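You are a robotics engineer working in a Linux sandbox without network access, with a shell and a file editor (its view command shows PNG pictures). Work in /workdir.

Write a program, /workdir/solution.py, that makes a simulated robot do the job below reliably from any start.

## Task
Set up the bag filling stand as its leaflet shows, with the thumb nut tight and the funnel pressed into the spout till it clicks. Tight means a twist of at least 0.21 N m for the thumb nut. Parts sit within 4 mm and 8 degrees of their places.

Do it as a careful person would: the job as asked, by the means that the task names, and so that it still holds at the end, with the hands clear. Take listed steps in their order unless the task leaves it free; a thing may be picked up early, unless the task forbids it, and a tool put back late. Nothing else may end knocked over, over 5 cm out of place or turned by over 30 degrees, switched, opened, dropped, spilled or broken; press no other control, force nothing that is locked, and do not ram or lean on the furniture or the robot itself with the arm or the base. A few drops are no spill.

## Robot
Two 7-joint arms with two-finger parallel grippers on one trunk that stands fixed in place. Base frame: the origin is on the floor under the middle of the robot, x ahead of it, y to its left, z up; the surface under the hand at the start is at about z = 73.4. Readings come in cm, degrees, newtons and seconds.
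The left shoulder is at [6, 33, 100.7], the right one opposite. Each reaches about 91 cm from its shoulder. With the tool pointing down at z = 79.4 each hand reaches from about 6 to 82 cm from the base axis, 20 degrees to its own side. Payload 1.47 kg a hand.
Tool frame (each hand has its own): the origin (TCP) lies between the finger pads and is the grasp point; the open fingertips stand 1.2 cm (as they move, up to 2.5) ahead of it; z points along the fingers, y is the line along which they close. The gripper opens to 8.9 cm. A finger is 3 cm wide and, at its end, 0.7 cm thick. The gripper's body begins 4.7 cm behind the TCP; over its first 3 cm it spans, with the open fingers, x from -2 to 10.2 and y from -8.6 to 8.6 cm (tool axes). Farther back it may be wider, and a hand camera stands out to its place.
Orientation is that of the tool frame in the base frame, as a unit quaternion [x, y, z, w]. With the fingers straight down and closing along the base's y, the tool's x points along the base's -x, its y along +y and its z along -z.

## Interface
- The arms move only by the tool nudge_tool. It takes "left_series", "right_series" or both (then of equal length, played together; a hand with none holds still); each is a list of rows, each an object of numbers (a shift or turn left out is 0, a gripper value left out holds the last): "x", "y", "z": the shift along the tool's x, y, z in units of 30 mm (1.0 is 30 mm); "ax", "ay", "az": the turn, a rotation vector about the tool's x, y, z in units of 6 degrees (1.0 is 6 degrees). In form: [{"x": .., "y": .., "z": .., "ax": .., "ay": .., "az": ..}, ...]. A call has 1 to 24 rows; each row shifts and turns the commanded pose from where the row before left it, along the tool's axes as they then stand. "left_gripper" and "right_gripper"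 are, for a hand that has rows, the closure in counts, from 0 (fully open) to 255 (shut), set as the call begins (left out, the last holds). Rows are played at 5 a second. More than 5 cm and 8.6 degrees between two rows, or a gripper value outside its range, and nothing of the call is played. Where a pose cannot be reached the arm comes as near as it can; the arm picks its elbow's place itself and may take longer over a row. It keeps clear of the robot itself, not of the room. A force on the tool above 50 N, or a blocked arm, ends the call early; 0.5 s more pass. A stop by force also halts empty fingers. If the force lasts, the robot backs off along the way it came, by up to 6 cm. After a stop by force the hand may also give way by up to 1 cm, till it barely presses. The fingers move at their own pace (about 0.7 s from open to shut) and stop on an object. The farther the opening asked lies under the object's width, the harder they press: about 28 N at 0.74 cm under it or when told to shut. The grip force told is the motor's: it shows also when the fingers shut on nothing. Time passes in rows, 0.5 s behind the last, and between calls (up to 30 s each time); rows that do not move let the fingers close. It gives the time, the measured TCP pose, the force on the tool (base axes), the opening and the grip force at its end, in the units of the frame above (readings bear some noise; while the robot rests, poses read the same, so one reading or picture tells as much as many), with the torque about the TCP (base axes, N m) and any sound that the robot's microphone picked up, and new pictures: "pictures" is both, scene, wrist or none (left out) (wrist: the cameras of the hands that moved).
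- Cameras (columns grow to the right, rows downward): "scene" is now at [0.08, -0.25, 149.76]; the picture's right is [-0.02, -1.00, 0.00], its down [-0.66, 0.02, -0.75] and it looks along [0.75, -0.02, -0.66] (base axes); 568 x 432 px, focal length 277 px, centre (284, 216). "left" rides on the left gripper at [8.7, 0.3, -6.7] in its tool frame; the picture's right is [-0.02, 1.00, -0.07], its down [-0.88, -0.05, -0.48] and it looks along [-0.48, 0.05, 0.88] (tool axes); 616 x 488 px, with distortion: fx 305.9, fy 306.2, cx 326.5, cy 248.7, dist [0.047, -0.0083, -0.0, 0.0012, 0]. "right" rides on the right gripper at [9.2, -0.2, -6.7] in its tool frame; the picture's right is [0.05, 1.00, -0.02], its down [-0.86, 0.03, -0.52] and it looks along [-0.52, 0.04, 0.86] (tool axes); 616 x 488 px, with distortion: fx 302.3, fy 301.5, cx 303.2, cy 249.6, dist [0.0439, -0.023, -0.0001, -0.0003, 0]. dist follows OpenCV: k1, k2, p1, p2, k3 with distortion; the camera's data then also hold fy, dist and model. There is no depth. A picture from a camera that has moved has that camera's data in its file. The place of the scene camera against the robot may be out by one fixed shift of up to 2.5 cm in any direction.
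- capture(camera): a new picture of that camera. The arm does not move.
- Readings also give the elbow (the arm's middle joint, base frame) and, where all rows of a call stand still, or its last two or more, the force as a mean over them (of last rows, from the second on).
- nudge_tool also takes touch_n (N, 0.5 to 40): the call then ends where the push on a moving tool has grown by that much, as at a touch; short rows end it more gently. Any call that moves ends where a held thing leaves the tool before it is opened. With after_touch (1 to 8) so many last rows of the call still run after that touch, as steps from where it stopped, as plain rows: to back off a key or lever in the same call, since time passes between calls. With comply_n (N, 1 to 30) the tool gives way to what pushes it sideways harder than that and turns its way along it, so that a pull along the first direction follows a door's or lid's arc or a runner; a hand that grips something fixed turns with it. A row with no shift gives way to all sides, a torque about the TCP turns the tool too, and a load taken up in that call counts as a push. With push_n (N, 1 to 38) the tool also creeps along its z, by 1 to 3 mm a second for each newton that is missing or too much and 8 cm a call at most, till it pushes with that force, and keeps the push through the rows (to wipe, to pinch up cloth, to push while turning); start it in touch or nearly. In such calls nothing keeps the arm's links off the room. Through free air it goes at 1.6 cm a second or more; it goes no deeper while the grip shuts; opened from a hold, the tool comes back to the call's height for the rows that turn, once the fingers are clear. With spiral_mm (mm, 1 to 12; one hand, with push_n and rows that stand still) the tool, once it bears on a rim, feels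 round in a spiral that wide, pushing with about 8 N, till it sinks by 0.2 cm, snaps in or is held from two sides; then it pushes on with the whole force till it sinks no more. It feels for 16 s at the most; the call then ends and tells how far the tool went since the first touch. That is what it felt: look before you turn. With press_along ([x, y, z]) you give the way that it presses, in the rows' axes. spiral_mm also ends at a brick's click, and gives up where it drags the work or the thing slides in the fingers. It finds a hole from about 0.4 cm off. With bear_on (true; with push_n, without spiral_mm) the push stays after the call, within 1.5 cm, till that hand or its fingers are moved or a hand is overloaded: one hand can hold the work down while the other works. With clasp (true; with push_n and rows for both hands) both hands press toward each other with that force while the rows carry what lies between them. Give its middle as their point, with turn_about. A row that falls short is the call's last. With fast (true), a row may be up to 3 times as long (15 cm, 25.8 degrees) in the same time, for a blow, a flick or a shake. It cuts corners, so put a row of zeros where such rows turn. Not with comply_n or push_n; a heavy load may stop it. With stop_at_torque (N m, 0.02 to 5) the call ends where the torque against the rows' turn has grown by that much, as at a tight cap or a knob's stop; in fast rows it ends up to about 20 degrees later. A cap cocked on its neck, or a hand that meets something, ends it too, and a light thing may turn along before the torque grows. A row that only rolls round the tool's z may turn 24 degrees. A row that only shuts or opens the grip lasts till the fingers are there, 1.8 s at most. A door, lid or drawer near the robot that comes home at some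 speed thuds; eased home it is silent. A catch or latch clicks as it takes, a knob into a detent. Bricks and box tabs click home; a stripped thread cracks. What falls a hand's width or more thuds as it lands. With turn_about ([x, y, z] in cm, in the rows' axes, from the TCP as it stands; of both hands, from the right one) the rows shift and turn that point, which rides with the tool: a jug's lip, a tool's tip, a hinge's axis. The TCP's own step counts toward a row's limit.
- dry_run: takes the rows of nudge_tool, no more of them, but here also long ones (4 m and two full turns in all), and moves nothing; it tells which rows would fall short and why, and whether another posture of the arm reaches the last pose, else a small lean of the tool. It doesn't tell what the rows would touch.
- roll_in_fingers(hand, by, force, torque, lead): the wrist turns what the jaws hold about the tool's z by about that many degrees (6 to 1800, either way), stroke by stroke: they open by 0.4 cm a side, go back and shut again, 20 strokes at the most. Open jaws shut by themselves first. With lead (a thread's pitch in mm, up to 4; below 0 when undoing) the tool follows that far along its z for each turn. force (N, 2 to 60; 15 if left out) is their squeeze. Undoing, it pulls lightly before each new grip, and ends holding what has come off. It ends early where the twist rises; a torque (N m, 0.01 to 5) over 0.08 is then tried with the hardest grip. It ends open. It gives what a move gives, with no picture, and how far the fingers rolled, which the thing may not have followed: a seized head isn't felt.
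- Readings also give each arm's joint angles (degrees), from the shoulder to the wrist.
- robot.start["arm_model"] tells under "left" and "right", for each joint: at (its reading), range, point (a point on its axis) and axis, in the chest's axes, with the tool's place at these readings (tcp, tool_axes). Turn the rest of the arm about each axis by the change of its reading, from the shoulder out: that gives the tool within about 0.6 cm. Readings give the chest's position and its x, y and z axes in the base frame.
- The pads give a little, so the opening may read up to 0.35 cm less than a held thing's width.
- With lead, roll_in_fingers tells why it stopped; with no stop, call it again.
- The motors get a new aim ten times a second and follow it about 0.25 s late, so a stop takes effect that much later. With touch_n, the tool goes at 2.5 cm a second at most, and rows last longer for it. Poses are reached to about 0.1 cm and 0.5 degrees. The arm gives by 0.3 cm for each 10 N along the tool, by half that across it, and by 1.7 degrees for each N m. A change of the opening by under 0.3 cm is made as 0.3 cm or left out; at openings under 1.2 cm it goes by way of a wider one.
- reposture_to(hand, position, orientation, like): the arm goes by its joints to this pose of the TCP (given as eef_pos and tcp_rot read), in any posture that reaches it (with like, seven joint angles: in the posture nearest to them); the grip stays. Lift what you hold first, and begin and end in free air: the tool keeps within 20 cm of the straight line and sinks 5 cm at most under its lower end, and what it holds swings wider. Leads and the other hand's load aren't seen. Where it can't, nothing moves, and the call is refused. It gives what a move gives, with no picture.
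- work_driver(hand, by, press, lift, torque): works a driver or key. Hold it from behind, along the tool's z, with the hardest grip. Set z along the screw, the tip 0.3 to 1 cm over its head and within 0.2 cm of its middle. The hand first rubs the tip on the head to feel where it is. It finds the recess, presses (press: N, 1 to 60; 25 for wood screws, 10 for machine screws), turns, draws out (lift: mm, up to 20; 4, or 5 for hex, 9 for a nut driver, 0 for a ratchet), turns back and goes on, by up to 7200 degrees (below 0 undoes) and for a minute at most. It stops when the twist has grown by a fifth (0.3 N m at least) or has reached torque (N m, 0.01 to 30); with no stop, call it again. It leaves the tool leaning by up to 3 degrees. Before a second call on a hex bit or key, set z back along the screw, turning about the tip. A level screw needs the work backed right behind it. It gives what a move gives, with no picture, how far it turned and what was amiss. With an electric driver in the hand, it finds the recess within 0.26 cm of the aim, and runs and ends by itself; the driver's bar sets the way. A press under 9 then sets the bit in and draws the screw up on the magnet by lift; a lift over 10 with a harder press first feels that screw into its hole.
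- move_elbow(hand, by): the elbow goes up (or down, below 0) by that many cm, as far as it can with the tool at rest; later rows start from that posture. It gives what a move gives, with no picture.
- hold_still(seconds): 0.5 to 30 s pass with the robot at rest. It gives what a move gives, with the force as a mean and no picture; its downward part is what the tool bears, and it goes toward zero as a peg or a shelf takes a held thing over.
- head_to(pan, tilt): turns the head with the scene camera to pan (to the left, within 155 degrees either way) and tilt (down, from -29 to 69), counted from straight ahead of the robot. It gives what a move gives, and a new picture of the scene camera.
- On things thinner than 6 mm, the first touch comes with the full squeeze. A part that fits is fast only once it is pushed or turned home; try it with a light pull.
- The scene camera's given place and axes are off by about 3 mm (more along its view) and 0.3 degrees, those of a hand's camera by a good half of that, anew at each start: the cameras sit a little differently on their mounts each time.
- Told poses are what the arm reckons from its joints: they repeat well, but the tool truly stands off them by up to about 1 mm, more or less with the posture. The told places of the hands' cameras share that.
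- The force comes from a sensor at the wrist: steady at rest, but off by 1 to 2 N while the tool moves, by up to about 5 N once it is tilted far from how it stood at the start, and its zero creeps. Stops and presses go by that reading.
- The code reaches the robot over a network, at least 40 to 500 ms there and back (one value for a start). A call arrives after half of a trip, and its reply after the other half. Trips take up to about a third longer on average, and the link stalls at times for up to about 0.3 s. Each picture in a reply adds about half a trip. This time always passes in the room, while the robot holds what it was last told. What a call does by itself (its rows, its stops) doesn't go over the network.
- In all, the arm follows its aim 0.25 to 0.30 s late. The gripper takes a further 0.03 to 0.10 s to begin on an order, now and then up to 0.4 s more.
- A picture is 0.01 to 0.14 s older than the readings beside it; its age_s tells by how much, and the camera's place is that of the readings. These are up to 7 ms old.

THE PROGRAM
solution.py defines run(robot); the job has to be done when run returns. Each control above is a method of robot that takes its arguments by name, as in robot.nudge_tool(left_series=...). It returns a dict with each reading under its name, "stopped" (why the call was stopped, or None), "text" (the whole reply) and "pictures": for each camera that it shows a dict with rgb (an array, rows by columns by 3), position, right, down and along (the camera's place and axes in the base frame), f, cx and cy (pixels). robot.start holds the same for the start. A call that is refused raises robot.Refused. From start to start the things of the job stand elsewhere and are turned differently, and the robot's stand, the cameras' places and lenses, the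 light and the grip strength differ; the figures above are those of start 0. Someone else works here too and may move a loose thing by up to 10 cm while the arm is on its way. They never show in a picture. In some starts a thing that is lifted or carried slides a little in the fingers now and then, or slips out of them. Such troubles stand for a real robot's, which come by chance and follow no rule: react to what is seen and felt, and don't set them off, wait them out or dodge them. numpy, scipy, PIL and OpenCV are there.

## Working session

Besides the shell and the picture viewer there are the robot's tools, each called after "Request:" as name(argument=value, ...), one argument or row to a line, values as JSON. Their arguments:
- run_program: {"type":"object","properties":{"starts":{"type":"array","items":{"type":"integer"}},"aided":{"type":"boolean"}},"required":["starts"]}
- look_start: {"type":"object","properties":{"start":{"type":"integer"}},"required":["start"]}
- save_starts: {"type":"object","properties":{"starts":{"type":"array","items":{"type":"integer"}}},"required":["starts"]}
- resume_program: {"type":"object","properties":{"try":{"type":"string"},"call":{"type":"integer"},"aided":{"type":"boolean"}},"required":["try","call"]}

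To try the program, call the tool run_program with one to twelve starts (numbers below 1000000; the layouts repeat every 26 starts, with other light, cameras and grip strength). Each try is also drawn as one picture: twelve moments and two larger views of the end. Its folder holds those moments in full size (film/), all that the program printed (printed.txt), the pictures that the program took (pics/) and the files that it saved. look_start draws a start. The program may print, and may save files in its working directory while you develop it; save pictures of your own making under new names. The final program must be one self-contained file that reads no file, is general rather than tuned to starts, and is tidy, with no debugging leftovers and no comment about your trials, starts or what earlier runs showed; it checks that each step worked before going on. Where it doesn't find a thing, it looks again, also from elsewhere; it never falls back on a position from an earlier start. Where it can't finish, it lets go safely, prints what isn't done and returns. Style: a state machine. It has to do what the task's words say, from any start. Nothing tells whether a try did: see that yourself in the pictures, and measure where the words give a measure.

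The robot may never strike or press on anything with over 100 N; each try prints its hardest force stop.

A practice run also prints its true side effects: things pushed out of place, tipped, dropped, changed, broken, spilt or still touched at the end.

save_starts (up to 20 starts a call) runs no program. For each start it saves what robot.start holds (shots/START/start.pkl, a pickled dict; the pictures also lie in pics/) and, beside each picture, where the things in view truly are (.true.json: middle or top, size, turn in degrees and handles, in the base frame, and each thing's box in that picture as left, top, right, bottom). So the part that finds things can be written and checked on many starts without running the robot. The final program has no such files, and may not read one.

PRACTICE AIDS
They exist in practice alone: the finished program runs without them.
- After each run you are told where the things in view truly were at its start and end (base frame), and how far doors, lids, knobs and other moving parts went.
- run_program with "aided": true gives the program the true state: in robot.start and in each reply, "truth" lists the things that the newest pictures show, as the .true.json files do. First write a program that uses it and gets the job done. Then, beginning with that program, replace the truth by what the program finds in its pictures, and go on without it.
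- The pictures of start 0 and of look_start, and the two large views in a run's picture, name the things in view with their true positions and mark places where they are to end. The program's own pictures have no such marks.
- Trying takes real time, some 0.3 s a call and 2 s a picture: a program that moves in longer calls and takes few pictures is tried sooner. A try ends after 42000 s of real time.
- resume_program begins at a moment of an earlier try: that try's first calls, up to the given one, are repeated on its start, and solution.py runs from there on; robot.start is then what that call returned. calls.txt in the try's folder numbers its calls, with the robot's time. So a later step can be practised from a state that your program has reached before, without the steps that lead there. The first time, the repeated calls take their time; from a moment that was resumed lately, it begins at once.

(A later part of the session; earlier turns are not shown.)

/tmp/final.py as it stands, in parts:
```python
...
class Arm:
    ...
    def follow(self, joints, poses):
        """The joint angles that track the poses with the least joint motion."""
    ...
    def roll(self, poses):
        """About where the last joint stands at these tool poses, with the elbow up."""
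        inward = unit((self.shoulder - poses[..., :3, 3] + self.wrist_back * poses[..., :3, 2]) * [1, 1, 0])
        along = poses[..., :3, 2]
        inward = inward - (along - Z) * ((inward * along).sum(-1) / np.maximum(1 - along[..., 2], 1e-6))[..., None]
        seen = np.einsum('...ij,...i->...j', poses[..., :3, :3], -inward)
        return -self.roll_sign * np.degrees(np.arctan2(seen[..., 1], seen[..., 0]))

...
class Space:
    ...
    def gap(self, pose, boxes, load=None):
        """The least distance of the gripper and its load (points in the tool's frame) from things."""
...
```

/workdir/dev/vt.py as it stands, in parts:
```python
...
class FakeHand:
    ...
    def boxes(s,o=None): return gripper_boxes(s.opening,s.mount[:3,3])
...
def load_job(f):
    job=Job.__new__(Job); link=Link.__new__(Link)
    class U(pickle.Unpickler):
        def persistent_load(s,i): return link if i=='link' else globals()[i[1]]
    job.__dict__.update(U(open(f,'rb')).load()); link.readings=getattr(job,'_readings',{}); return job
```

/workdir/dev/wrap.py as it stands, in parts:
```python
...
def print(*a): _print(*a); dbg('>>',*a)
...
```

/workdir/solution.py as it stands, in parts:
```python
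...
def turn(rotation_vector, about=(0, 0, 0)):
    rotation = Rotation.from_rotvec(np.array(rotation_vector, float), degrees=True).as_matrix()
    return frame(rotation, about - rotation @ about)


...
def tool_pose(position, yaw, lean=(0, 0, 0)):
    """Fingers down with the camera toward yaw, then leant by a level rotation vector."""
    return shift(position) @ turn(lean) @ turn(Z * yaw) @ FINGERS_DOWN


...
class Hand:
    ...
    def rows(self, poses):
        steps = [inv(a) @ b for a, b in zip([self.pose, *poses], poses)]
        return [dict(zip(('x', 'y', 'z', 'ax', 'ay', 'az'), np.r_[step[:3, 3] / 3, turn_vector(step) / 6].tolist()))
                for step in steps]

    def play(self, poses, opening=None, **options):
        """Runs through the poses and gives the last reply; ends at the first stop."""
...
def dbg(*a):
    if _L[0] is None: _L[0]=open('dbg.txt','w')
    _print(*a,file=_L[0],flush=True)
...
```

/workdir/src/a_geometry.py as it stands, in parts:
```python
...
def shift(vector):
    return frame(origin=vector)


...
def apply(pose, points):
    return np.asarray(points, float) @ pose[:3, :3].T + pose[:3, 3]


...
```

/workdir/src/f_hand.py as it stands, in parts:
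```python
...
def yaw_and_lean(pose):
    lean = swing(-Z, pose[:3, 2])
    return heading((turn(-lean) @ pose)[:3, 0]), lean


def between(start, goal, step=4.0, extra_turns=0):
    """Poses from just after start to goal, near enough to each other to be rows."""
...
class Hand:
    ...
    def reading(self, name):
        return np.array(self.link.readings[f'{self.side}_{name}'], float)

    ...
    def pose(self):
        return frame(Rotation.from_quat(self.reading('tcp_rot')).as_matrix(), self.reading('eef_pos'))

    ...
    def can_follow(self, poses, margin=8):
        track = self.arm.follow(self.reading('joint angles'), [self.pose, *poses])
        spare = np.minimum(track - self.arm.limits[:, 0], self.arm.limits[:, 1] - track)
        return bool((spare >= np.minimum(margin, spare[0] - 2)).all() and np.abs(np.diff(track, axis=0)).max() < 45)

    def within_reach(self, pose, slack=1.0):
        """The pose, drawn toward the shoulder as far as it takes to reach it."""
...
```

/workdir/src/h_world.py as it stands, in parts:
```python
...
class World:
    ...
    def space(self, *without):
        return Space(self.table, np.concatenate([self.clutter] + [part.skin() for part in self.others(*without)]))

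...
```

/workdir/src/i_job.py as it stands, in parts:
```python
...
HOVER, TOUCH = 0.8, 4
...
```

```bash
cd /workdir && cat src/i_job.py; cat dev/wrap.py dev/cfg.py dev/build.sh dev/vt.py; cat /tmp/t.py
```

```text
# ----------------------------------------------------------------------------
# The state machine
# ----------------------------------------------------------------------------

SURVEY_REACH, SURVEY_HEIGHT, WORK_RADIUS = 57, 41, 42
HOVER, TOUCH = 0.8, 4
TIGHT, TIGHT_AIM = 0.21, 0.3
MOST_SETBACKS = 25


class Job:
    """Sets up the stand. Each state does one step, checks it and returns the next state, or raises a Setback."""

    def __init__(self, robot):
        self.link, self.world = Link(robot), World()
        self.hands = [Hand(self.link, side) for side in ('left', 'right')]
        self.hand, self.part, self.plan, self.grip = self.hands[0], None, None, None
        self.nut_tight = self.funnel_clicked = False
        self.setbacks = 0

    def run(self, state):
        while state:
            try:
                state = state()
            except Setback as setback:
                print(f'Setback: {setback}.')
                self.setbacks += 1
                state = self.recover if self.setbacks <= MOST_SETBACKS else self.finish

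    # ---- Moves that several states share

    def travel(self, hand, goal, opening=None):
        """Takes the hand, with what it holds, through free space to the goal; the other hand makes way first."""
        if hand is not self.hand:
            self.travel(self.hand, self.hand.parking)
            self.hand = hand
        held = self.grip is not None
        space = self.world.space(self.part) if held else self.world.space()
        path = space.route(hand, goal, apply(self.grip, self.part.shape.skin) if held else None, opening)
        if not path:
            raise Setback(f'the {hand.side} hand has no free way')
        stopped = hand.play(path, opening)['stopped']
        if np.linalg.norm(hand.pose[:3, 3] - goal[:3, 3]) > 2 or held and not hand.holds_something():
            raise Setback(f'the {hand.side} hand did not arrive as meant ({stopped})')

    def look_down(self, hand, spot):
        """Three views from high over a spot, far enough apart for stereo."""
        views = []
        for offset in ((6, 0), (0, -6 * np.sign(hand.arm.shoulder[1])), (0, 0)):
            eye = np.r_[np.add(spot[:2], offset), self.world.table + SURVEY_HEIGHT]
            self.travel(hand, hand.within_reach(hand.camera_at(eye, 0, -33 * Y), 2), FULL_OPENING)
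            views.append(hand.look())
        return views

    def look_aslant(self, hand, point, distance, yaws):
        """A view of the point from that distance, from the easiest of the given sides; none if all are blocked."""
        poses = np.array([hand.looking_at(point, distance, yaw, lean * Y) for yaw in yaws for lean in (0, -15, -30, -45)])
        index = self.world.space().best_pose(hand, poses, FULL_OPENING, least_gap=3)[1]
        if index is None:
            return []
        self.travel(hand, poses[index], FULL_OPENING)
        return [hand.look()]

    def nearest_hand(self, point):
        return min(self.hands, key=lambda hand: np.linalg.norm(hand.arm.shoulder - point))

    def let_go(self):
        """Opens the fingers a little and draws them back."""
        self.hand.relax()
        self.hand.set_opening(self.hand.opening + 1.5)
        self.grip = None
        self.hand.move(self.hand.pose @ shift(-BACK_OFF * Z), 1.0)

    # ---- States: finding things

    def survey(self):
        world, views, stations = self.world, [hand.look() for hand in self.hands], []
        for hand in self.hands[::-1]:
            outward = np.sign(hand.arm.shoulder[1])
            stations += [self.look_down(hand, (SURVEY_REACH, outward * aside)) for aside in (32, 10)]
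        views, key_views = views + sum(stations, []), [station[-1] for station in stations]
        if not world.locate(world.parts[BASE], views, key_views[1::2], (SURVEY_REACH, 0), WORK_RADIUS):
            raise Setback('the stand base is not in sight')
        world.table = world.parts[BASE].pose[2, 3]
        world.calibrate(self.hands, views)
        middle = world.parts[BASE].place()
        for part in world.missing():
            world.locate(part, views, key_views, middle, WORK_RADIUS)
        world.map_clutter(np.concatenate([stereo_points(view, others, world.table) for *others, view in stations]))
        for hand, side in itertools.product(self.hands, (-1, 1)):
            views += self.look_aslant(hand, middle + 6 * Z, 24, side * np.arange(60, 121, 20))
        world.calibrate(self.hands, views)
        return self.choose

    def search(self):
        world, part = self.world, self.world.missing()[0]
        middle = world.parts[BASE].place()
        spots = [middle + offset for offset in ((-8, 0, 0), (-8, 22, 0), (-8, -22, 0), (-24, 12, 0), (-24, -12, 0))]
        for spot in ([] if part.pose is None else [part.place() - 4 * X]) + spots:
            views = self.look_down(self.nearest_hand(spot), spot)
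            if world.locate(part, views, views[-2:], spot, 26):
                return self.choose
        raise Setback(f'the {part.name} is not in sight')

    def choose(self):
        world = self.world
        if world.missing():
            return self.search
        if NUT in world.fitted and not self.nut_tight:
            return self.reach_nut
        waiting = [name for name in LEAFLET_ORDER if name not in world.fitted]
        if not waiting:
            return self.finish if self.funnel_clicked else self.press_funnel
        self.part = world.parts[waiting[0]]
        self.plan = plan_transfer(world, self.hands, self.part)
        return self.approach

    # ---- States: bringing a part to its place

    def approach(self):
        world, part, (_, hand, hold, take, _) = self.world, self.part, self.plan
        planned, views = part.pose, []
        for rise in (7, 0):
            self.travel(hand, hand.within_reach(shift(rise * Z) @ take @ shift(-BACK_OFF * Z)), hold.width + JAW_ROOM)
            views.append(hand.look())
            if not world.track(part, views):
                return self.choose
            take = closest(part.pose @ part.symmetries @ hold.pose, take)
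            if np.abs(apply(planned, part.hub) - part.place()).max() > 0.8 or apart(take, self.plan.take) > 2:
                print(f'The {part.name} has moved.')
                return self.choose
        self.plan = self.plan._replace(take=take)
        return self.take

    def take(self):
        part, (_, hand, hold, take, _) = self.part, self.plan
        hand.move(take @ shift(-BACK_OFF * Z))
        hand.tare()
        hand.move(take, 1.0, touch_n=TOUCH)
        if apart(hand.pose, take) > 0.5:
            raise Setback(f'the fingers met something on the way to the {part.name}')
        hand.settle(take, 0.08)
        hand.set_opening(0)
        if abs(hand.opening - hold.width) > 0.35:
            raise Setback(f'the fingers did not close on the {part.name}')
        self.grip = inv(hold.pose)
        hand.move(shift(3 * Z) @ hand.pose, 1.0)
        return self.carry if self.plan.target is None else self.set_down

    def see_grip(self, views):
        """Brings up to date how the part sits in the fingers."""
        score, self.grip = fit_held(self.part, self.grip, views) if self.hand.holds_something() else (0, self.grip)
        if score < RECOGNISED * 0.7:
            raise Setback(f'the {self.part.name} is not in the fingers as it was')

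    def carry(self):
        world, hand, part = self.world, self.hand, self.part
        self.see_grip([hand.look()])
        poses = world.seat(part) @ part.symmetries @ inv(self.grip)
        index = world.space(part).best_pose(hand, poses, hand.opening + 1.5, part.entry + HOVER, least_gap=0)[1]
        if index is None:
            raise Setback(f'the {part.name} cannot be fitted as it is held')
        self.goal = poses[index]
        self.travel(hand, hand.within_reach(shift((part.entry + HOVER + 4) * Z) @ self.goal))
        return self.align

    def align(self):
        world, hand, part, views = self.world, self.hand, self.part, []
        for _ in range(4):
            views = views[-1:] + [hand.look()]
            self.see_grip(views[-1:])
            part.pose = hand.pose @ self.grip
            if not world.track_stand(views[-1:]):
                raise Setback('the stand is not where it was')
            self.goal = closest(world.seat(part) @ part.symmetries @ inv(self.grip), self.goal)
            hover = shift((part.entry + HOVER) * Z) @ self.goal
            if apart(hand.pose, hover) < 0.3:
                hand.settle(hover)
                return self.insert
            hand.settle(hover)
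        raise Setback(f'the {part.name} does not keep still over its place')

    def insert(self):
        hand, part = self.hand, self.part
        hand.tare()
        for _ in range(5):
            hand.move(shift(-(self.short() + 0.4) * Z) @ hand.pose, 0.3, touch_n=TOUCH)
            if self.short() > 0.15:
                hand.play([hand.pose] * 3, push_n=7, spiral_mm=4, press_along=(-hand.pose[2, :3]).tolist())
            if self.short() < (0.8 if part.name == FUNNEL else 0.2):
                part.pose = hand.pose @ self.grip
                self.let_go()
                return self.inspect
            hand.relax()
        raise Setback(f'the {part.name} does not go home')

    def short(self):
        return self.hand.pose[2, 3] - self.goal[2, 3]

    def inspect(self):
        world, hand, part = self.world, self.hand, self.part
        yaw = yaw_and_lean(hand.pose)[0]
        views = [hand.look()] + self.look_aslant(hand, part.place(), 22, yaw + np.r_[-120:-59:20, 60:121:20])
        world.track_stand(views)
        screens = world.screens(part)
        part.pose = refine(part, part.pose, views, screens, (.3, .3, .3, 4, 4, 4), (8, 5, 3, 2, 1.2, 1))
        seat = world.seat(part)
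        offset, tilt = part.place() - apply(seat, part.hub), angle_between(part.pose[:3, 2], Z)
        if likeness(part, part.pose, views, screens) < RECOGNISED * 0.8 or np.linalg.norm(offset) > 1:
            raise Setback(f'the {part.name} did not stay in its place')
        world.fitted.append(part.name)
        print(f'The {part.name} is on the stand.', offset, tilt)
        return self.choose

    def set_down(self):
        world, hand, part = self.world, self.hand, self.part
        self.travel(hand, shift(2.5 * Z) @ self.plan.target @ inv(self.grip))
        self.see_grip([hand.look()])
        goal = self.plan.target @ inv(self.grip)
        hand.settle(shift(Z) @ goal, 0.15)
        hand.tare()
        hand.move(shift(-0.4 * Z) @ goal, 0.25, touch_n=TOUCH)
        self.let_go()
        part.pose = self.plan.target
        world.track(part, [hand.look()])
        return self.choose

    # ---- States: the thumb nut and the funnel's catch

    def reach_nut(self):
        world = self.world
        self.part = nut = world.parts[NUT]
        self.stroke = plan_stroke(world, self.hands)
        hand, hold, first, _ = self.stroke
        self.travel(hand, first @ shift(-BACK_OFF * Z), hold.width + JAW_ROOM)
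        self.turned = 0
        return self.turn_nut

    def turn_nut(self):
        world, nut, (hand, hold, first, sweep) = self.world, self.part, self.stroke
        world.track_nut([hand.look()])
        start = closest(nut.pose @ nut.symmetries @ hold.pose, first)
        hand.move(start, 1.0, touch_n=TOUCH)
        hand.settle(start)
        hand.tare()
        hand.set_opening(0)
        if abs(hand.opening - hold.width) > 0.35:
            raise Setback('the fingers did not close on the thumb nut')
        start, axis = hand.pose, nut.place()

        def at(angle):
            return shift(-(0.1 + THREAD_PITCH * angle / 360) * Z) @ turn(-angle * Z, axis) @ start

        step = 8 if world.nut_gap() > 0.25 else 3
        stopped = hand.play([at(angle) for angle in np.arange(0, sweep + 1, step)], stop_at_torque=0.15)['stopped']
        angle = (-turn_vector(hand.pose @ inv(start))[2] + 20) % 360 - 20
        if stopped:
            for _ in range(30):
                if hand.torque_about(axis)[2] > TIGHT_AIM:
                    self.nut_tight = True
                    break
                hand.play([turn(-2 * Z, axis) @ hand.pose])
            angle = (-turn_vector(hand.pose @ inv(start))[2] + 20) % 360 - 20
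        nut.pose = shift(-THREAD_PITCH * angle / 360 * Z) @ turn(-angle * Z, axis) @ nut.pose
        self.turned += angle
        if self.nut_tight:
            self.let_go()
            arm = world.parts[RING_ARM]
            arm.pose = world.seat(arm)
            return self.choose
        if self.turned > 5000:
            raise Setback('the thumb nut does not get tight')
        hand.set_opening(hold.width + JAW_ROOM)
        hand.play([shift(0.3 * Z) @ at(back) for back in np.linspace(angle, 0, int(angle / 20) + 2)], fast=True)
        return self.turn_nut

    def press_funnel(self):
        world, funnel = self.world, self.world.parts[FUNNEL]
        tip = apply(funnel.pose, 4 * Z)
        poses = np.array([tool_pose(tip, yaw, lean * Y) @ shift(-2.5 * Z) for yaw in range(-90, 91, 30) for lean in (0, -10, -20, -30)])
        cost, index, hand = min(((*world.space(funnel).best_pose(hand, poses, 1, 6), hand) for hand in self.hands),
                                key=lambda entry: entry[0])
        self.travel(hand, shift(6 * Z) @ poses[index], 1.0)
        hand.tare()
        hand.move(shift(-2.5 * Z) @ poses[index], 0.5, touch_n=TOUCH)
        for _ in range(20):
            hand.play([shift(-0.2 * Z) @ hand.pose])
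            if hand.force[2] > 38:
                break
        self.funnel_clicked = True
        hand.relax()
        hand.move(shift(6 * Z) @ poses[index], 1.0)
        hand.look()
        return self.choose

    # ---- States: setbacks and the end

    def recover(self):
        return self.finish

    def finish(self):
        self.travel(self.hand, self.hand.parking)


def run(robot):
    job = Job(robot)
    job.run(job.survey)

# ---- development wrapper
import pickle, time, os, sys, traceback, glob
np.set_printoptions(precision=2,suppress=True,linewidth=200)
TN={BASE:'filling stand base',FUNNEL:'filling funnel'}
_T={}; _N=[0]; _L=[None]
def dbg(*a):
    if _L[0] is None: _L[0]=open('dbg.txt','w')
    _print(*a,file=_L[0],flush=True)
_print=print
def print(*a): _print(*a); dbg('>>',*a)
_call=Link.call
def call(self,control,**a):
    rep=_call(self,control,**a); _N[0]+=1
    for o in rep.get('truth') or []: _T[o['name']]=dict(o,n=_N[0])
    ex={k:(v[15:110] if k=='stopped' else v) for k,v in rep.items() if v is not None and not k.startswith(('left_','right_','chest','head','stopped in')) and 'joints allow' not in k and k not in('text','truth','pictures','t')}
    if control!='capture':
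        s='left' if 'left_series' in a or a.get('hand')=='left' else 'right'; r=self.readings
        dbg('    #%d t%.0f %s %s rows%d'%(_N[0],r['t'],sys._getframe(2).f_code.co_name,s[0],len(a.get(s+'_series',[]))),{k:v for k,v in a.items() if 'series' not in k and k!='press_along'},r[s+'_eef_pos'],'F',r[s+'_ft_force'],'T',r[s+'_wrist_torque'],'w',r[s+'_width'],r[s+'_grip_force'],ex or '')
    else: dbg('    #%d capture'%_N[0])
    return rep
Link.call=call
def err(p,pose=None):
    o=_T.get(TN.get(p.name,p.name)); pose=p.pose if pose is None else pose
    if pose is None: return ''
    if not o or o['n']<_N[0]: return '%s at %s tilt %.1f'%(p.name,apply(pose,p.shape.middle),angle_between(pose[:3,2],Z))
    return '%s err %s tilt %.1f/%s'%(p.name,apply(pose,p.shape.middle)-o['centre'],angle_between(pose[:3,2],Z),o['tilt'])+('' if p.round else ' yaw %.1f/%s'%(wrap(heading(pose[:3,0])-90),o['yaw']))
_fh=fit_held
def fit_held(part,grip,views):
    t=time.time(); sc,g=_fh(part,grip,views); d=g@inv(grip); dbg('  held %.2f'%sc,'d',apply(d,1.7*Z)-1.7*Z,turn_vector(d),err(part,views[-1].hand.pose@g),'%.1fs'%(time.time()-t)); return sc,g
def _wrapw(name):
    f=getattr(World,name)
    def g(self,*a,**k):
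        t=time.time(); r=f(self,*a,**k); p=a[0] if isinstance(a[0],Part) else self.parts[NUT if 'nut' in name else BASE]; V=a[1] if isinstance(a[0],Part) else a[-1]
        dbg('  '+name,r,p.name,'like %.2f'%(likeness(p,p.pose,V,self.screens(p)) if p.pose is not None else 0),err(p),'%.1fs'%(time.time()-t),*(['scale %.3f table %.2f'%(self.scale,self.table)] if name=='calibrate' else [])); return r
    setattr(World,name,g)
for _n in('locate','track','track_stand','track_nut','calibrate','measure'):
    if hasattr(World,_n): _wrapw(_n)
_pt=plan_transfer
def plan_transfer(*a):
    t=time.time(); p=_pt(*a); dbg('  plan',a[2].name,'%.1f'%p.cost,p.hand.side,'pitch %.0f'%angle_between(p.hold.pose[:3,2],-Z),'yaw/lean',*yaw_and_lean(p.take),'staged' if p.target is not None else '','%.1fs'%(time.time()-t)); return p
class _P(pickle.Pickler):
    def persistent_id(s,o): return 'link' if isinstance(o,Link) else ('c',o.__name__) if isinstance(o,type) and globals().get(o.__name__) is o else None
def run(robot):
    job=Job(robot); state=job.survey; t0=time.time(); cfg={}
    exec(open('/workdir/dev/cfg.py').read(),globals(),cfg)
    if robot.start['t']>1:
        class U(pickle.Unpickler):
            def persistent_load(s,i): return job.link if i=='link' else globals()[i[1]]
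        f=glob.glob('/workdir/runs/%s/st_%03d_*.pkl'%cfg['RESUME'][:2]); f=[x for x in f if cfg['RESUME'][2] in x][0]
        job.__dict__.update(U(open(f,'rb')).load()); state=getattr(job,cfg['RESUME'][2]); _N[0]=cfg['RESUME'][1]+_N[0]
    def traced(f):
        def g():
            dbg('STATE',f.__name__,'call',_N[0],'real %.0f'%(time.time()-t0))
            if f.__name__ in cfg['SAVE']: _P(open('st_%03d_%s.pkl'%(_N[0],f.__name__),'wb')).dump(dict({k:v for k,v in job.__dict__.items() if not callable(v)},_readings={k:v for k,v in job.link.readings.items() if k!='pictures'}))
            if 'HOOK' in cfg and cfg['HOOK'](job,f.__name__): return None
            return f()
        return g
    first=state.__name__
    for n in STATES: setattr(job,n,traced(getattr(job,n)))
    try: job.run(getattr(job,first))
    except Exception: dbg(traceback.format_exc()); raise
SAVE=('choose','align','insert','turn_nut','press_funnel','recover','reach_nut','tighten_nut')
RESUME=('',0,'choose')
cd /workdir; cat src/*.py > /tmp/final.py
if [ "$1" = final ]; then cp /tmp/final.py solution.py; else
(cat /tmp/final.py dev/wrap.py; python3 -c "
import re; s=open('src/i_job.py').read(); print('STATES=',sorted(set(re.findall(r'self\.(\w+)\b(?![(.\w])',s))&set(re.findall(r'def (\w+)\(self\)',s))|{'survey'}))") > solution.py; fi
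python3 -c "import solution" && tail -1 solution.py; rm -rf __pycache__
import sys, time, glob; sys.path.insert(0,'/workdir/dev')
for f in sorted(glob.glob('/workdir/src/*.py')): exec(compile(open(f).read(),f,'exec'))
from data import *; from mont import mont
np.set_printoptions(precision=2,suppress=True,linewidth=170)
TN={BASE:'filling stand base',FUNNEL:'filling funnel'}
NOQ=np.zeros((0,4,3))
class FakeHand:
    def __init__(s,side,mount): s.side=side; s.mount=mount; s.correction=np.eye(4); s.opening=8.87
    def boxes(s,o=None): return gripper_boxes(s.opening,s.mount[:3,3])
def views_of(L):
    H={}; V=[]
    for e in L:
        h=H.setdefault(e['side'],FakeHand(e['side'],inv(e['tool'])@camera_pose(e['pic']))); h.opening=e['opening']; h.pose=e['tool']
        v=View(h,e['pic']); v.tag=e['tag']; v.truth=e.get('truth'); V.append(v)
    return H,V
def truth_of(L):
    T={}
    for e in L: T.update(e['truth'])
    b=T[TN[BASE]]; s=(b['size'][2]/17+b['size'][1]/15.7+b['size'][0]/12.4)/3
    table=np.mean([T[TN.get(n,n)]['centre'][2]-T[TN.get(n,n)]['size'][2]/2 for n in PIECES if TN.get(n,n) in T and T[TN.get(n,n)]['tilt']==0])
    return T,s,table
def true_pose(T,p):
    o=T[TN.get(p.name,p.name)]; return shift(o['centre'])@turn(Z*(o['yaw']+{BASE:90,RING_ARM:90,NUT:18}.get(p.name,0)))@shift(-p.shape.middle)
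def bgr(v):
    rgb=np.exp(v.tones@np.linalg.inv(LIGHT_RED_YELLOW.T))-0.2
    return (255*np.clip(rgb/2.2,0,1)**0.75).astype(np.uint8)[:,:,::-1].copy()
def overlay(v,shape,pose,size=400,screens=NOQ,pad=8,centre=None,rad=None):
    o=Outline(v,shape,inv(v.pose)@pose,screens,3); uv=o.pixels
    if not len(uv): return np.zeros((size,size,3),np.uint8)
    lo,hi=uv.min(0),uv.max(0); c=(lo+hi)/2; r=(hi-lo).max()/2+pad
    if centre is not None: c=v.pixels(apply(inv(v.pose)@pose,centre)); r=rad
    k=size/2/r; M=np.array([[k,0,size/2-k*c[0]],[0,k,size/2-k*c[1]]])
    im=cv2.warpAffine(bgr(v),M,(size,size),flags=cv2.INTER_CUBIC)
    for q,s in zip(uv@M[:,:2].T+M[:,2],o.match(0,1.0)[1]): cv2.circle(im,(int(q[0]*8),int(q[1]*8)),8,(0,int(255*s),int(255*(1-s))),-1,cv2.LINE_AA,3)
    return im
def nudge(p): return shift(p[:3])@turn(p[3:6])
def load_job(f):
    job=Job.__new__(Job); link=Link.__new__(Link)
    class U(pickle.Unpickler):
        def persistent_load(s,i): return link if i=='link' else globals()[i[1]]
    job.__dict__.update(U(open(f,'rb')).load()); link.readings=getattr(job,'_readings',{}); return job
exec(open('/workdir/dev/vt.py').read())
j=load_job('runs/013_start2/st_048_recover.pkl'); h=j.hand; p=shift(3*Z)@j.plan.take
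q=h.arm.posture(p); q=h.arm.follow(q,between(h.arm.forward(q)[0],p))[-1]
j.link.readings={'left_eef_pos':p[:3,3],'left_tcp_rot':Rotation.from_matrix(p[:3,:3]).as_quat(),'left_width':.6,'left_joint angles':q}
print(q,j.goal[:3,3],yaw_and_lean(j.goal),h.arm.roll(j.goal))
sp=j.world.space(j.part); load=apply(j.grip,j.part.shape.skin)
for z in range(0,24,3): print(z,sp.gap(shift(z*Z)@j.goal,h.boxes(),load),sp.gap(shift(z*Z)@j.goal,h.boxes()),sp.gap(shift(z*Z)@p,h.boxes(),load))
c=j.world.clutter; print(c[(np.linalg.norm(c[:,:2]-j.goal[:2,3],axis=1)<14)])
g=shift(5.2*Z)@j.goal
print(sp.route(h,g,load) is None)
print(h.arm.follow(q,between(p,shift(15*Z)@g))[::3])
print(h.arm.forward(q)[0]-p, h.arm.slack(g), [x.side for x in j.hands], j.hand is j.plan.hand)
for z in (9,15,21,27): print(z,[round(sp.gap(x,h.boxes(),load),1) for x in between(shift((72.3+z-p[2,3])*Z)@p,shift((72.3+z-g[2,3])*Z)@g)])
```

```bash
cd /workdir && tail -30 runs/013_start2/dbg.txt | cut -c1-260; ls runs/013_start2; tail -8 runs/013_start2/calls.txt | cut -c1-300; cat runs/013_start2/printed.txt
```

```text
    #32 t83 travel l rows22 {'left_gripper': 0} [59.27, -1.9, 94.04] F [0.1, -0.1, 0.1] T [0.01, 0.01, -0.01] w 8.88 0.0 
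    #33 capture
    #34 t88 travel l rows20 {} [34.16, 57.07, 104.84] F [-0.2, -0.2, 0.1] T [0.01, -0.03, 0.0] w 8.88 0.0 
    #35 t92 travel r rows18 {'right_gripper': 0} [59.69, -5.06, 93.41] F [-0.1, -0.1, -0.2] T [0.01, -0.02, 0.0] w 8.88 0.0 
    #36 capture
    #37 t97 travel r rows17 {'right_gripper': 0} [58.57, -0.38, 93.45] F [-0.1, 0.0, -0.1] T [0.0, -0.01, 0.0] w 8.88 0.1 
    #38 capture
  calibrate None stand base like 0.69 stand base err [ 0.04 -0.05  0.03] tilt 0.0/0 yaw -50.9/-51.0 3.0s scale 0.997 table 72.29
STATE choose call 38 real 135
  plan spill dish 3.3 left pitch 15 yaw/lean -75.69200473846118 [  3.71 -14.53   0.  ]  1.7s
STATE approach call 38 real 137
    #39 t106 travel r rows19 {} [34.05, -57.14, 104.57] F [0.0, -0.1, -0.2] T [0.01, -0.01, 0.0] w 8.88 0.1 
    #40 t110 travel l rows15 {'left_gripper': 182} [61.25, 23.26, 87.38] F [0.0, -0.4, -0.1] T [0.03, -0.01, 0.0] w 2.6 0.1 
    #41 capture
  track True spill dish like 0.74 spill dish err [-0.   -0.04  0.02] tilt 0.0/0 0.1s
    #42 t112 travel l rows4 {'left_gripper': 182} [61.2, 23.32, 80.45] F [0.1, 0.0, 0.5] T [-0.01, 0.04, 0.0] w 2.6 0.0 
    #43 capture
  track True spill dish like 0.74 spill dish err [-0.06 -0.06  0.02] tilt 0.0/0 0.1s
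STATE take call 43 real 149
    #44 t114 move l rows1 {} [61.19, 23.32, 80.3] F [-0.1, -0.1, 0.2] T [0.0, -0.01, 0.01] w 2.6 0.1 
    #45 t116 move l rows5 {'touch_n': 4} [62.37, 23.65, 75.5] F [0.0, -0.1, 0.2] T [0.0, 0.01, 0.01] w 2.6 0.0 
    #46 t118 set_opening l rows1 {'left_gripper': 255} [62.4, 23.67, 75.61] F [0.1, 0.2, 2.1] T [0.06, -0.16, 0.03] w 0.6 27.3 
    #47 t119 move l rows4 {} [62.44, 23.59, 78.53] F [0.2, 0.0, -0.1] T [-0.02, 0.05, -0.01] w 0.6 26.5 
STATE carry call 47 real 155
    #48 capture
  held 0.45 d [-0.07  0.01  0.01] [-2.8   0.31 -0.54] spill dish err [0.11 0.18 0.02] tilt 2.8/2 0.2s
>> Setback: the left hand has no free way.
STATE recover call 48 real 160
STATE finish call 48 real 160
    #49 t126 travel l rows16 {} [34.0, 57.24, 104.46] F [0.2, -0.1, 0.0] T [0.0, 0.04, -0.01] w 0.6 26.6 
calls.txt
dbg.txt
film
film.png
pics
printed.txt
solution.py
st_038_choose.pkl
st_048_recover.pkl
42 112.3 s nudge_tool
43 112.4 s capture
44 113.6 s nudge_tool
45 116.2 s nudge_tool
46 117.5 s nudge_tool
47 119.0 s nudge_tool
48 119.2 s capture
49 126.4 s nudge_tool
Setback: the left hand has no free way.
```

```bash
cd /workdir && sed -i "s/^RESUME=.*/RESUME=('013_start2',38,'choose')/" dev/cfg.py && sed -i "s/'w',r\[s+'_width'\],r\[s+'_grip_force'\],ex or '')/'w',r[s+'_width'],r[s+'_grip_force'],ex or '',*(['q',np.int32(r[s+'_joint angles'])] if sys._getframe(2).f_code.co_name=='travel' else []))/" dev/wrap.py && sh dev/build.sh
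```

```text
STATES= ['align', 'approach', 'carry', 'choose', 'finish', 'insert', 'inspect', 'press_funnel', 'reach_nut', 'recover', 'search', 'set_down', 'survey', 'take', 'turn_nut']
```

Request:
resume_program(
  try="013_start2",
  call=38,
  aided=true,
)

```text
start 2: the program ran to its end; ended at 125 s after 12 calls; force stops 0; side effects: filler dish is still touched; picture: runs/014_start2/film.png
truly, at the start (base frame, cm): spill dish middle [66.8, 24.8, 73.5], turned 57.0 degrees; spacer sleeve middle [68.8, 9.1, 78.7], turned -110.0 degrees; ring arm middle [43.9, 24.1, 73.0], turned 81.0 degrees; bag spout middle [53.3, 8.2, 75.4], turned 65.0 degrees; thumb nut middle [42.3, -13.4, 73.0], turned -16.0 degrees; filling funnel middle [38.0, -6.0, 76.1], turned -175.0 degrees; filling stand base middle [59.5, -1.6, 80.7], turned -51.0 degrees; burnt bar middle [49.3, -36.2, 73.9], turned -81.0 degrees; bar rest middle [49.3, -36.2, 72.8], turned -81.0 degrees; terminal nut middle [61.2, -40.5, 80.8], turned -88.0 degrees; funnel rest middle [68.3, -20.2, 73.7], turned -123.0 degrees
truly, at the end (base frame, cm): spill dish middle [34.1, 60.5, 101.5], turned 134.0 degrees; spacer sleeve middle [68.8, 9.1, 78.7], turned -110.0 degrees; ring arm middle [43.9, 24.1, 73.0], turned 81.0 degrees; bag spout middle [53.3, 8.2, 75.4], turned 65.0 degrees; thumb nut middle [42.3, -13.4, 73.0], turned -16.0 degrees; filling funnel middle [38.0, -6.0, 76.1], turned -175.0 degrees; sealer press arm middle [62.0, -72.2, 99.1], turned to 100.0 degrees (shut 0.0, open 100.0); terminal nut middle [61.7, -61.4, 80.8], turned -88.0 degrees; scrap tray middle [45.9, -72.4, 73.3], turned -59.0 degrees; new bar middle [61.5, -50.9, 79.5], turned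 -89.0 degrees; terminal nut middle [61.2, -40.5, 80.8], turned -88.0 degrees; bag sealer middle [61.3, -54.7, 78.3], turned -89.0 degrees; burnt bar middle [49.3, -36.2, 73.9], turned -81.0 degrees; bar rest middle [49.3, -36.2, 72.8], turned -81.0 degrees
truly, parts that move: sealer press arm turns from 0 (shut) to 100 (open) degrees: 100 at the start, 100 to 100 on the way, 100 at the end
Setback: the left hand has no free way.
```

```bash
cd /workdir && cat > /tmp/t.py <<'E'
exec(open('/workdir/dev/vt.py').read())
j=load_job(glob.glob('runs/014_start2/st_*_recover.pkl')[0]); h=j.hand
print(h.reading('joint angles'),h.pose[:3,3],j.goal[:3,3],yaw_and_lean(h.pose),yaw_and_lean(j.goal),h.arm.roll(j.goal))
sp=j.world.space(j.part); load=apply(j.grip,j.part.shape.skin); boxes=h.boxes()
goal=h.within_reach(shift((j.part.entry+HOVER+4)*Z)@j.goal); start=h.pose
print([sp.gap(p,boxes,load) for p in (start,goal)])
for height in sp.table+np.arange(6,46,3):
    over = [shift(Z * max(0, height - pose[2, 3])) @ pose for pose in (start, goal)]
    legs = [between(start, over[0], 3.2), between(*over, 3.8, 0), between(over[1], goal, 3.2)]
    print(height,[round(min(sp.gap(p,boxes,load) for p in l),2) for l in legs],h.can_follow(sum(legs,[])))
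print(h.arm.follow(h.reading('joint angles'),[start]+sum(legs,[])))
E
python3 /tmp/t.py; cut -c1-250 runs/014_start2/dbg.txt
```

```text
[ 140.3  -44.8 -124.2  112.2  -67.2   43.7  -20.6] [62.54 23.61 78.48] [54.22 -6.07 76.7 ] (-75.65872393200456, array([  3.55, -14.54,   0.  ])) (-51.37661637016976, array([ 11.25, -13.95,   0.  ])) -5.349662189692047
[np.float64(2.562572900866698), np.float64(2.983193985120225)]
78.29435082170427 [np.float64(2.56), -0.02, np.float64(2.98)] False
81.29435082170427 [4.55, np.float64(0.09), np.float64(2.98)] False
84.29435082170427 [4.61, np.float64(0.11), np.float64(2.98)] False
87.29435082170427 [4.62, np.float64(0.12), np.float64(2.98)] False
90.29435082170427 [4.63, np.float64(0.08), np.float64(2.98)] False
93.29435082170427 [4.64, np.float64(0.94), np.float64(2.98)] False
96.29435082170427 [4.64, np.float64(3.83), np.float64(2.98)] False
99.29435082170427 [4.65, 6.0, np.float64(2.98)] False
102.29435082170427 [4.65, 6.0, np.float64(2.98)] False
105.29435082170427 [4.65, 6.0, np.float64(2.98)] False
108.29435082170427 [4.65, 6.0, np.float64(2.98)] False
111.29435082170427 [4.65, 6.0, np.float64(2.98)] False
114.29435082170427 [4.65, 6.0, np.float64(2.98)] False
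117.29435082170427 [4.65, 6.0, np.float64(2.98)] False
[[ 140.28  -44.82 -124.15  112.16  -67.12   43.69  -20.57]
 [ 137.88  -41.96 -120.6   112.45  -63.06   45.79  -23.32]
 [ 135.47  -39.32 -116.99  112.23  -59.08   48.11  -26.05]
 [ 133.12  -36.91 -113.4   111.49  -55.25   50.64  -28.71]
 [ 130.91  -34.74 -109.92  110.23  -51.63   53.41  -31.27]
 [ 128.92  -32.81 -106.66  108.44  -48.31   56.41  -33.69]
 [ 127.27  -31.13 -103.72  106.1   -45.33   59.66  -35.94]
 [ 126.11  -29.7  -101.23  103.22  -42.73   63.15  -38.01]
 [ 125.58  -28.5   -99.31   99.76  -40.53   66.87  -39.9 ]
 [ 125.83  -27.54  -98.08   95.71  -38.76   70.85  -41.61]
 [ 127.04  -26.84  -97.66   91.01  -37.45   75.09  -43.15]
 [ 129.37  -26.45  -98.1    85.57  -36.66   79.64  -44.56]
 [ 133.    -26.46  -99.43   79.24  -36.51   84.6   -45.83]
 [ 138.15  -27.   -101.62   71.74  -37.16   90.08  -47.05]
 [ 143.01  -26.23 -103.09   71.44  -37.58   91.13  -40.99]
 [ 149.08  -26.14 -105.12   70.19  -38.55   92.75  -34.87]
 [ 156.21  -26.79 -107.56   67.95  -40.11   94.94  -28.77]
 [ 164.24  -28.19 -110.29   64.59  -42.22   97.69  -22.83]
 [ 173.09  -30.33 -113.25   59.94  -44.85  100.99  -17.27]
 [ 182.85  -33.27 -116.5    53.55  -48.05  104.84  -12.37]
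 [ 194.13  -37.31 -120.35   44.26  -52.1   109.44   -8.75]
 [ 210.91  -44.62 -126.92   25.59  -58.8   116.18   -9.1 ]
 [ 228.77  -51.91 -135.24    3.34  -63.94  121.6   -12.43]
 [ 220.86  -51.18 -132.35   15.23  -60.86  117.14   -7.21]
 [ 234.39  -62.39 -134.67   -9.72  -70.14  120.08  -16.57]
 [ 235.52  -66.97 -134.99  -13.73  -70.69  118.47  -17.65]
 [ 238.55  -72.27 -135.71  -20.88  -71.49  117.28  -19.75]
 [ 240.81  -77.09 -135.86  -26.54  -71.79  115.77  -21.13]
 [ 242.6   -81.57 -135.62  -31.2   -71.77  114.02  -22.01]
 [ 244.08  -85.79 -135.08  -35.05  -71.5   112.08  -22.51]
 [ 245.33  -89.78 -134.32  -38.23  -71.04  109.97  -22.69]
 [ 246.38  -93.58 -133.4   -40.81  -70.43  107.71  -22.62]
 [ 247.27  -97.19 -132.36  -42.85  -69.7   105.31  -22.34]
 [ 248.01 -100.64 -131.24  -44.36  -68.87  102.78  -21.86]
 [ 248.59 -103.91 -130.08  -45.36  -67.99  100.13  -21.22]]
    #1 capture
STATE choose call 39 real 0
  plan spill dish 3.3 left pitch 15 yaw/lean -75.69200473846118 [  3.71 -14.53   0.  ]  1.9s
STATE approach call 39 real 2
    #40 t104 travel r rows19 {} [34.08, -57.14, 104.63] F [-0.3, 0.1, -0.3] T [-0.02, -0.04, -0.01] w 8.88 0.1  q [ -3 -25 -30 124 -12  77 -28]
    #41 t108 travel l rows15 {'left_gripper': 182} [61.21, 23.38, 87.46] F [0.1, -0.1, 0.3] T [-0.01, 0.03, -0.01] w 2.6 0.0  q [ 131  -34 -112  114  -54   49  -27]
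    #42 capture
  track True spill dish like 0.73 spill dish err [-0.02 -0.04  0.02] tilt 0.0/0 0.1s
    #43 t110 travel l rows4 {'left_gripper': 182} [61.23, 23.35, 80.4] F [0.1, -0.1, 0.1] T [0.0, 0.03, -0.01] w 2.6 0.1  q [ 137  -41 -121  115  -64   44  -20]
    #44 capture
  track True spill dish like 0.77 spill dish err [-0.05 -0.06  0.02] tilt 0.0/0 0.1s
STATE take call 44 real 13
    #45 t112 move l rows1 {} [61.1, 23.28, 80.26] F [-0.2, -0.3, 0.2] T [0.03, -0.02, 0.0] w 2.6 0.0 
    #46 t114 move l rows5 {'touch_n': 4} [62.48, 23.64, 75.52] F [0.4, -0.1, 0.4] T [-0.01, 0.08, 0.0] w 2.6 0.0 
    #47 t116 set_opening l rows1 {'left_gripper': 255} [62.51, 23.68, 75.6] F [0.4, 0.1, 2.1] T [0.04, -0.12, 0.01] w 0.6 27.2 
    #48 t118 move l rows4 {} [62.54, 23.61, 78.48] F [0.0, 0.0, 0.0] T [-0.03, 0.04, -0.01] w 0.6 27.6 
STATE carry call 48 real 20
    #49 capture
  held 0.45 d [-0.07  0.    0.  ] [-2.92 -0.06 -0.5 ] spill dish err [ 0.21  0.2  -0.03] tilt 3.0/2 0.2s
>> Setback: the left hand has no free way.
STATE recover call 49 real 24
STATE finish call 49 real 24
    #50 t125 travel l rows16 {} [34.06, 57.03, 104.74] F [0.2, -0.2, 0.1] T [0.03, 0.03, -0.01] w 0.6 27.0  q [ 32 -42 -52 122 -32  87  -9]
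```

```bash
cd /workdir && tail -4 runs/014_start2/calls.txt; ls runs/014_start2; grep -rn "dry_run" dev/*.py runs/*/solution.py | head -5; grep -l "dry" runs/*/printed.txt; cat > dev/cfg.py <<'E'
SAVE=('choose','align','insert','turn_nut','press_funnel','recover','reach_nut','tighten_nut')
RESUME=('014_start2',49,'recover')
def HOOK(job,state):
    h=job.hand; R=job.link.robot
    goal=shift(5.2*Z)@job.goal; start=h.pose
    def show(path):
        t=time.time(); r=R.dry_run(left_series=h.rows(path)); dbg({k:v for k,v in r.items() if k not in('pictures','truth')},time.time()-t)
    over=[shift(Z*(97-p[2,3]))@p for p in (start,goal)]
    path=between(start,over[0],3.2)+between(*over,3.8)+between(over[1],goal,3.2)
    show(path[1::2])
    show([over[0],shift(25*Z)@over[1]])
    show([over[0]]+[turn(Z*a,over[0][:3,3])@over[0] for a in range(30,361,30)])
    show([over[0],tool_pose((34,-50,100),0)])
    dbg(np.int32(h.arm.follow(h.reading('joint angles'),[start]+path)[4::4]))
    for i in range(0,len(path),4):
        h.play(path[i:i+4]); dbg(h.reading('joint angles'),h.reading('elbow'))
    return True
E
sh dev/build.sh
```

```text
47 115.7 s nudge_tool
48 117.9 s nudge_tool
49 118.1 s capture
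50 125.2 s nudge_tool
calls.txt
dbg.txt
film
film.png
pics
printed.txt
solution.py
st_039_choose.pkl
st_049_recover.pkl
runs/003_start0/solution.py:71:    rep=robot.dry_run(right_series=[dict(x=-20)]); print(rep)
runs/003_start0/solution.py:72:    rep=robot.dry_run(right_series=[dict(x=2),dict(az=30)]); print(rep)
runs/003_start0/solution.py:73:    rep=robot.dry_run(right_series=[dict(x=2),dict(az=-30)]); print(rep)
runs/005_start0/solution.py:20:    b.move(h,R1=down(-90) if 'fall' not in robot.dry_run(left_series=[dict(az=15)])['text'] else down(90))
STATES= ['align', 'approach', 'carry', 'choose', 'finish', 'insert', 'inspect', 'press_funnel', 'reach_nut', 'recover', 'search', 'set_down', 'survey', 'take', 'turn_nut']
```

Request:
resume_program(
  try="014_start2",
  call=49,
  aided=true,
)

```text
start 2: the program did not end by itself; ended at 26575 s after 87898 calls; force stops 0; side effects: filler dish is still touched; picture: runs/015_start2/film.png
truly, at the start (base frame, cm): spill dish middle [66.8, 24.8, 73.5], turned 57.0 degrees; spacer sleeve middle [68.8, 9.1, 78.7], turned -110.0 degrees; ring arm middle [43.9, 24.1, 73.0], turned 81.0 degrees; bag spout middle [53.3, 8.2, 75.4], turned 65.0 degrees; thumb nut middle [42.3, -13.4, 73.0], turned -16.0 degrees; filling funnel middle [38.0, -6.0, 76.1], turned -175.0 degrees; filling stand base middle [59.5, -1.6, 80.7], turned -51.0 degrees; burnt bar middle [49.3, -36.2, 73.9], turned -81.0 degrees; bar rest middle [49.3, -36.2, 72.8], turned -81.0 degrees; terminal nut middle [61.2, -40.5, 80.8], turned -88.0 degrees; funnel rest middle [68.3, -20.2, 73.7], turned -123.0 degrees
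truly, at the end (base frame, cm): spill dish middle [58.6, -1.4, 94.7], turned 84.0 degrees; spacer sleeve middle [68.8, 9.1, 78.7], turned -110.0 degrees; ring arm middle [43.9, 24.1, 73.0], turned 81.0 degrees; bag spout middle [53.3, 8.2, 75.4], turned 65.0 degrees; thumb nut middle [42.3, -13.4, 73.0], turned -16.0 degrees; filling funnel middle [38.0, -6.0, 76.1], turned -175.0 degrees; filling stand base middle [59.5, -1.6, 80.7], turned -51.0 degrees; funnel rest middle [68.3, -20.2, 73.7], turned -123.0 degrees; sealer press arm middle [62.0, -72.2, 99.1], turned to 100.0 degrees (shut 0.0, open 100.0); filling stand leaflet middle [87.1, 4.5, 84.7], turned -95.0 degrees; terminal nut middle [61.7, -61.4, 80.8], turned -88.0 degrees; scrap tray middle [45.9, -72.4, 73.3], turned -59.0 degrees; new bar middle [61.5, -50.9, 79.5], turned -89.0 degrees; terminal nut middle [61.2, -40.5, 80.8], turned -88.0 degrees; burnt bar middle [49.3, -36.2, 73.9], turned -81.0 degrees; bag sealer middle [61.3, -54.7, 78.3], turned -89.0 degrees
truly, parts that move: sealer press arm turns from 0 (shut) to 100 (open) degrees: 100 at the start, 100 to 100 on the way, 100 at the end
was refused: row 1 steps farther than a row can; nothing moved.
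Setback: nudge_tool was refused: row 1 steps farther than a row can; nothing moved.
Setback: nudge_tool was refused: row 1 steps farther than a row can; nothing moved.
Setback: nudge_tool was refused: row 1 steps farther than a row can; nothing moved.
Setback: nudge_tool was refused: row 1 steps farther than a row can; nothing moved.
Setback: nudge_tool was refused: row 1 steps farther than a row can; nothing moved.
Setback: nudge_tool was refused: row 1 steps farther than a row can; nothing moved.
Setback: nudge_tool was refused: row 1 steps farther than a row can; nothing moved.
Setback: nudge_tool was refused: row 1 steps farther than a row can; nothing moved.
Setback: nudge_tool was refused: row 1 steps farther than a row can; nothing moved.
Setback: nudge_tool was refused: row 1 steps farther than a row can; nothing moved.
Setback: nudge_tool was refused: row 1 steps farther than a row can; nothing moved.
Setback: nudge_tool was refused: row 1 steps farther than a row can; nothing moved.
Setback: nudge_tool was refused: row 1 steps farther than a row can; nothing moved.
Setback: nudge_tool was refused: row 1 steps farther than a row can; nothing moved.
Setback: nudge_tool was refused: row 1 steps farther than a row can; nothing moved.
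Setback: nudge_tool was refused: row 1 steps farther than a row can; nothing moved.
Setback: nudge_tool was refused: row 1 steps farther than a row can; nothing moved.
Setback: nudge_tool was refused: row 1 steps farther than a row can; nothing moved.
Setback: nudge_tool was refused: row 1 steps farther than a row can; nothing moved.
Setback: nudge_tool was refused: row 1 steps farther than a row can; nothing moved.
Setback: nudge_tool was refused: row 1 steps farther than a row can; nothing moved.
Setback: nudge_tool was refused: row 1 steps farther than a row can; nothing moved.
Setback: nudge_tool was refused: row 1 steps farther than a row can; nothing moved.
Setback: nudge_tool was refused: row 1 steps farther than a row can; nothing moved.
Setback: nudge_tool was refused: row 1 steps farther than a row can; nothing moved.
Setback: nudge_tool was refused: row 1 steps farther than a row can; nothing moved.
Setback: nudge_tool was refused: row 1 steps farther than a row can; nothing moved.
Setback: nudge_tool was refused: row 1 steps farther than a row can; nothing moved.
Setback: nudge_tool was refused: row 1 steps farther than a row can; nothing moved.
```

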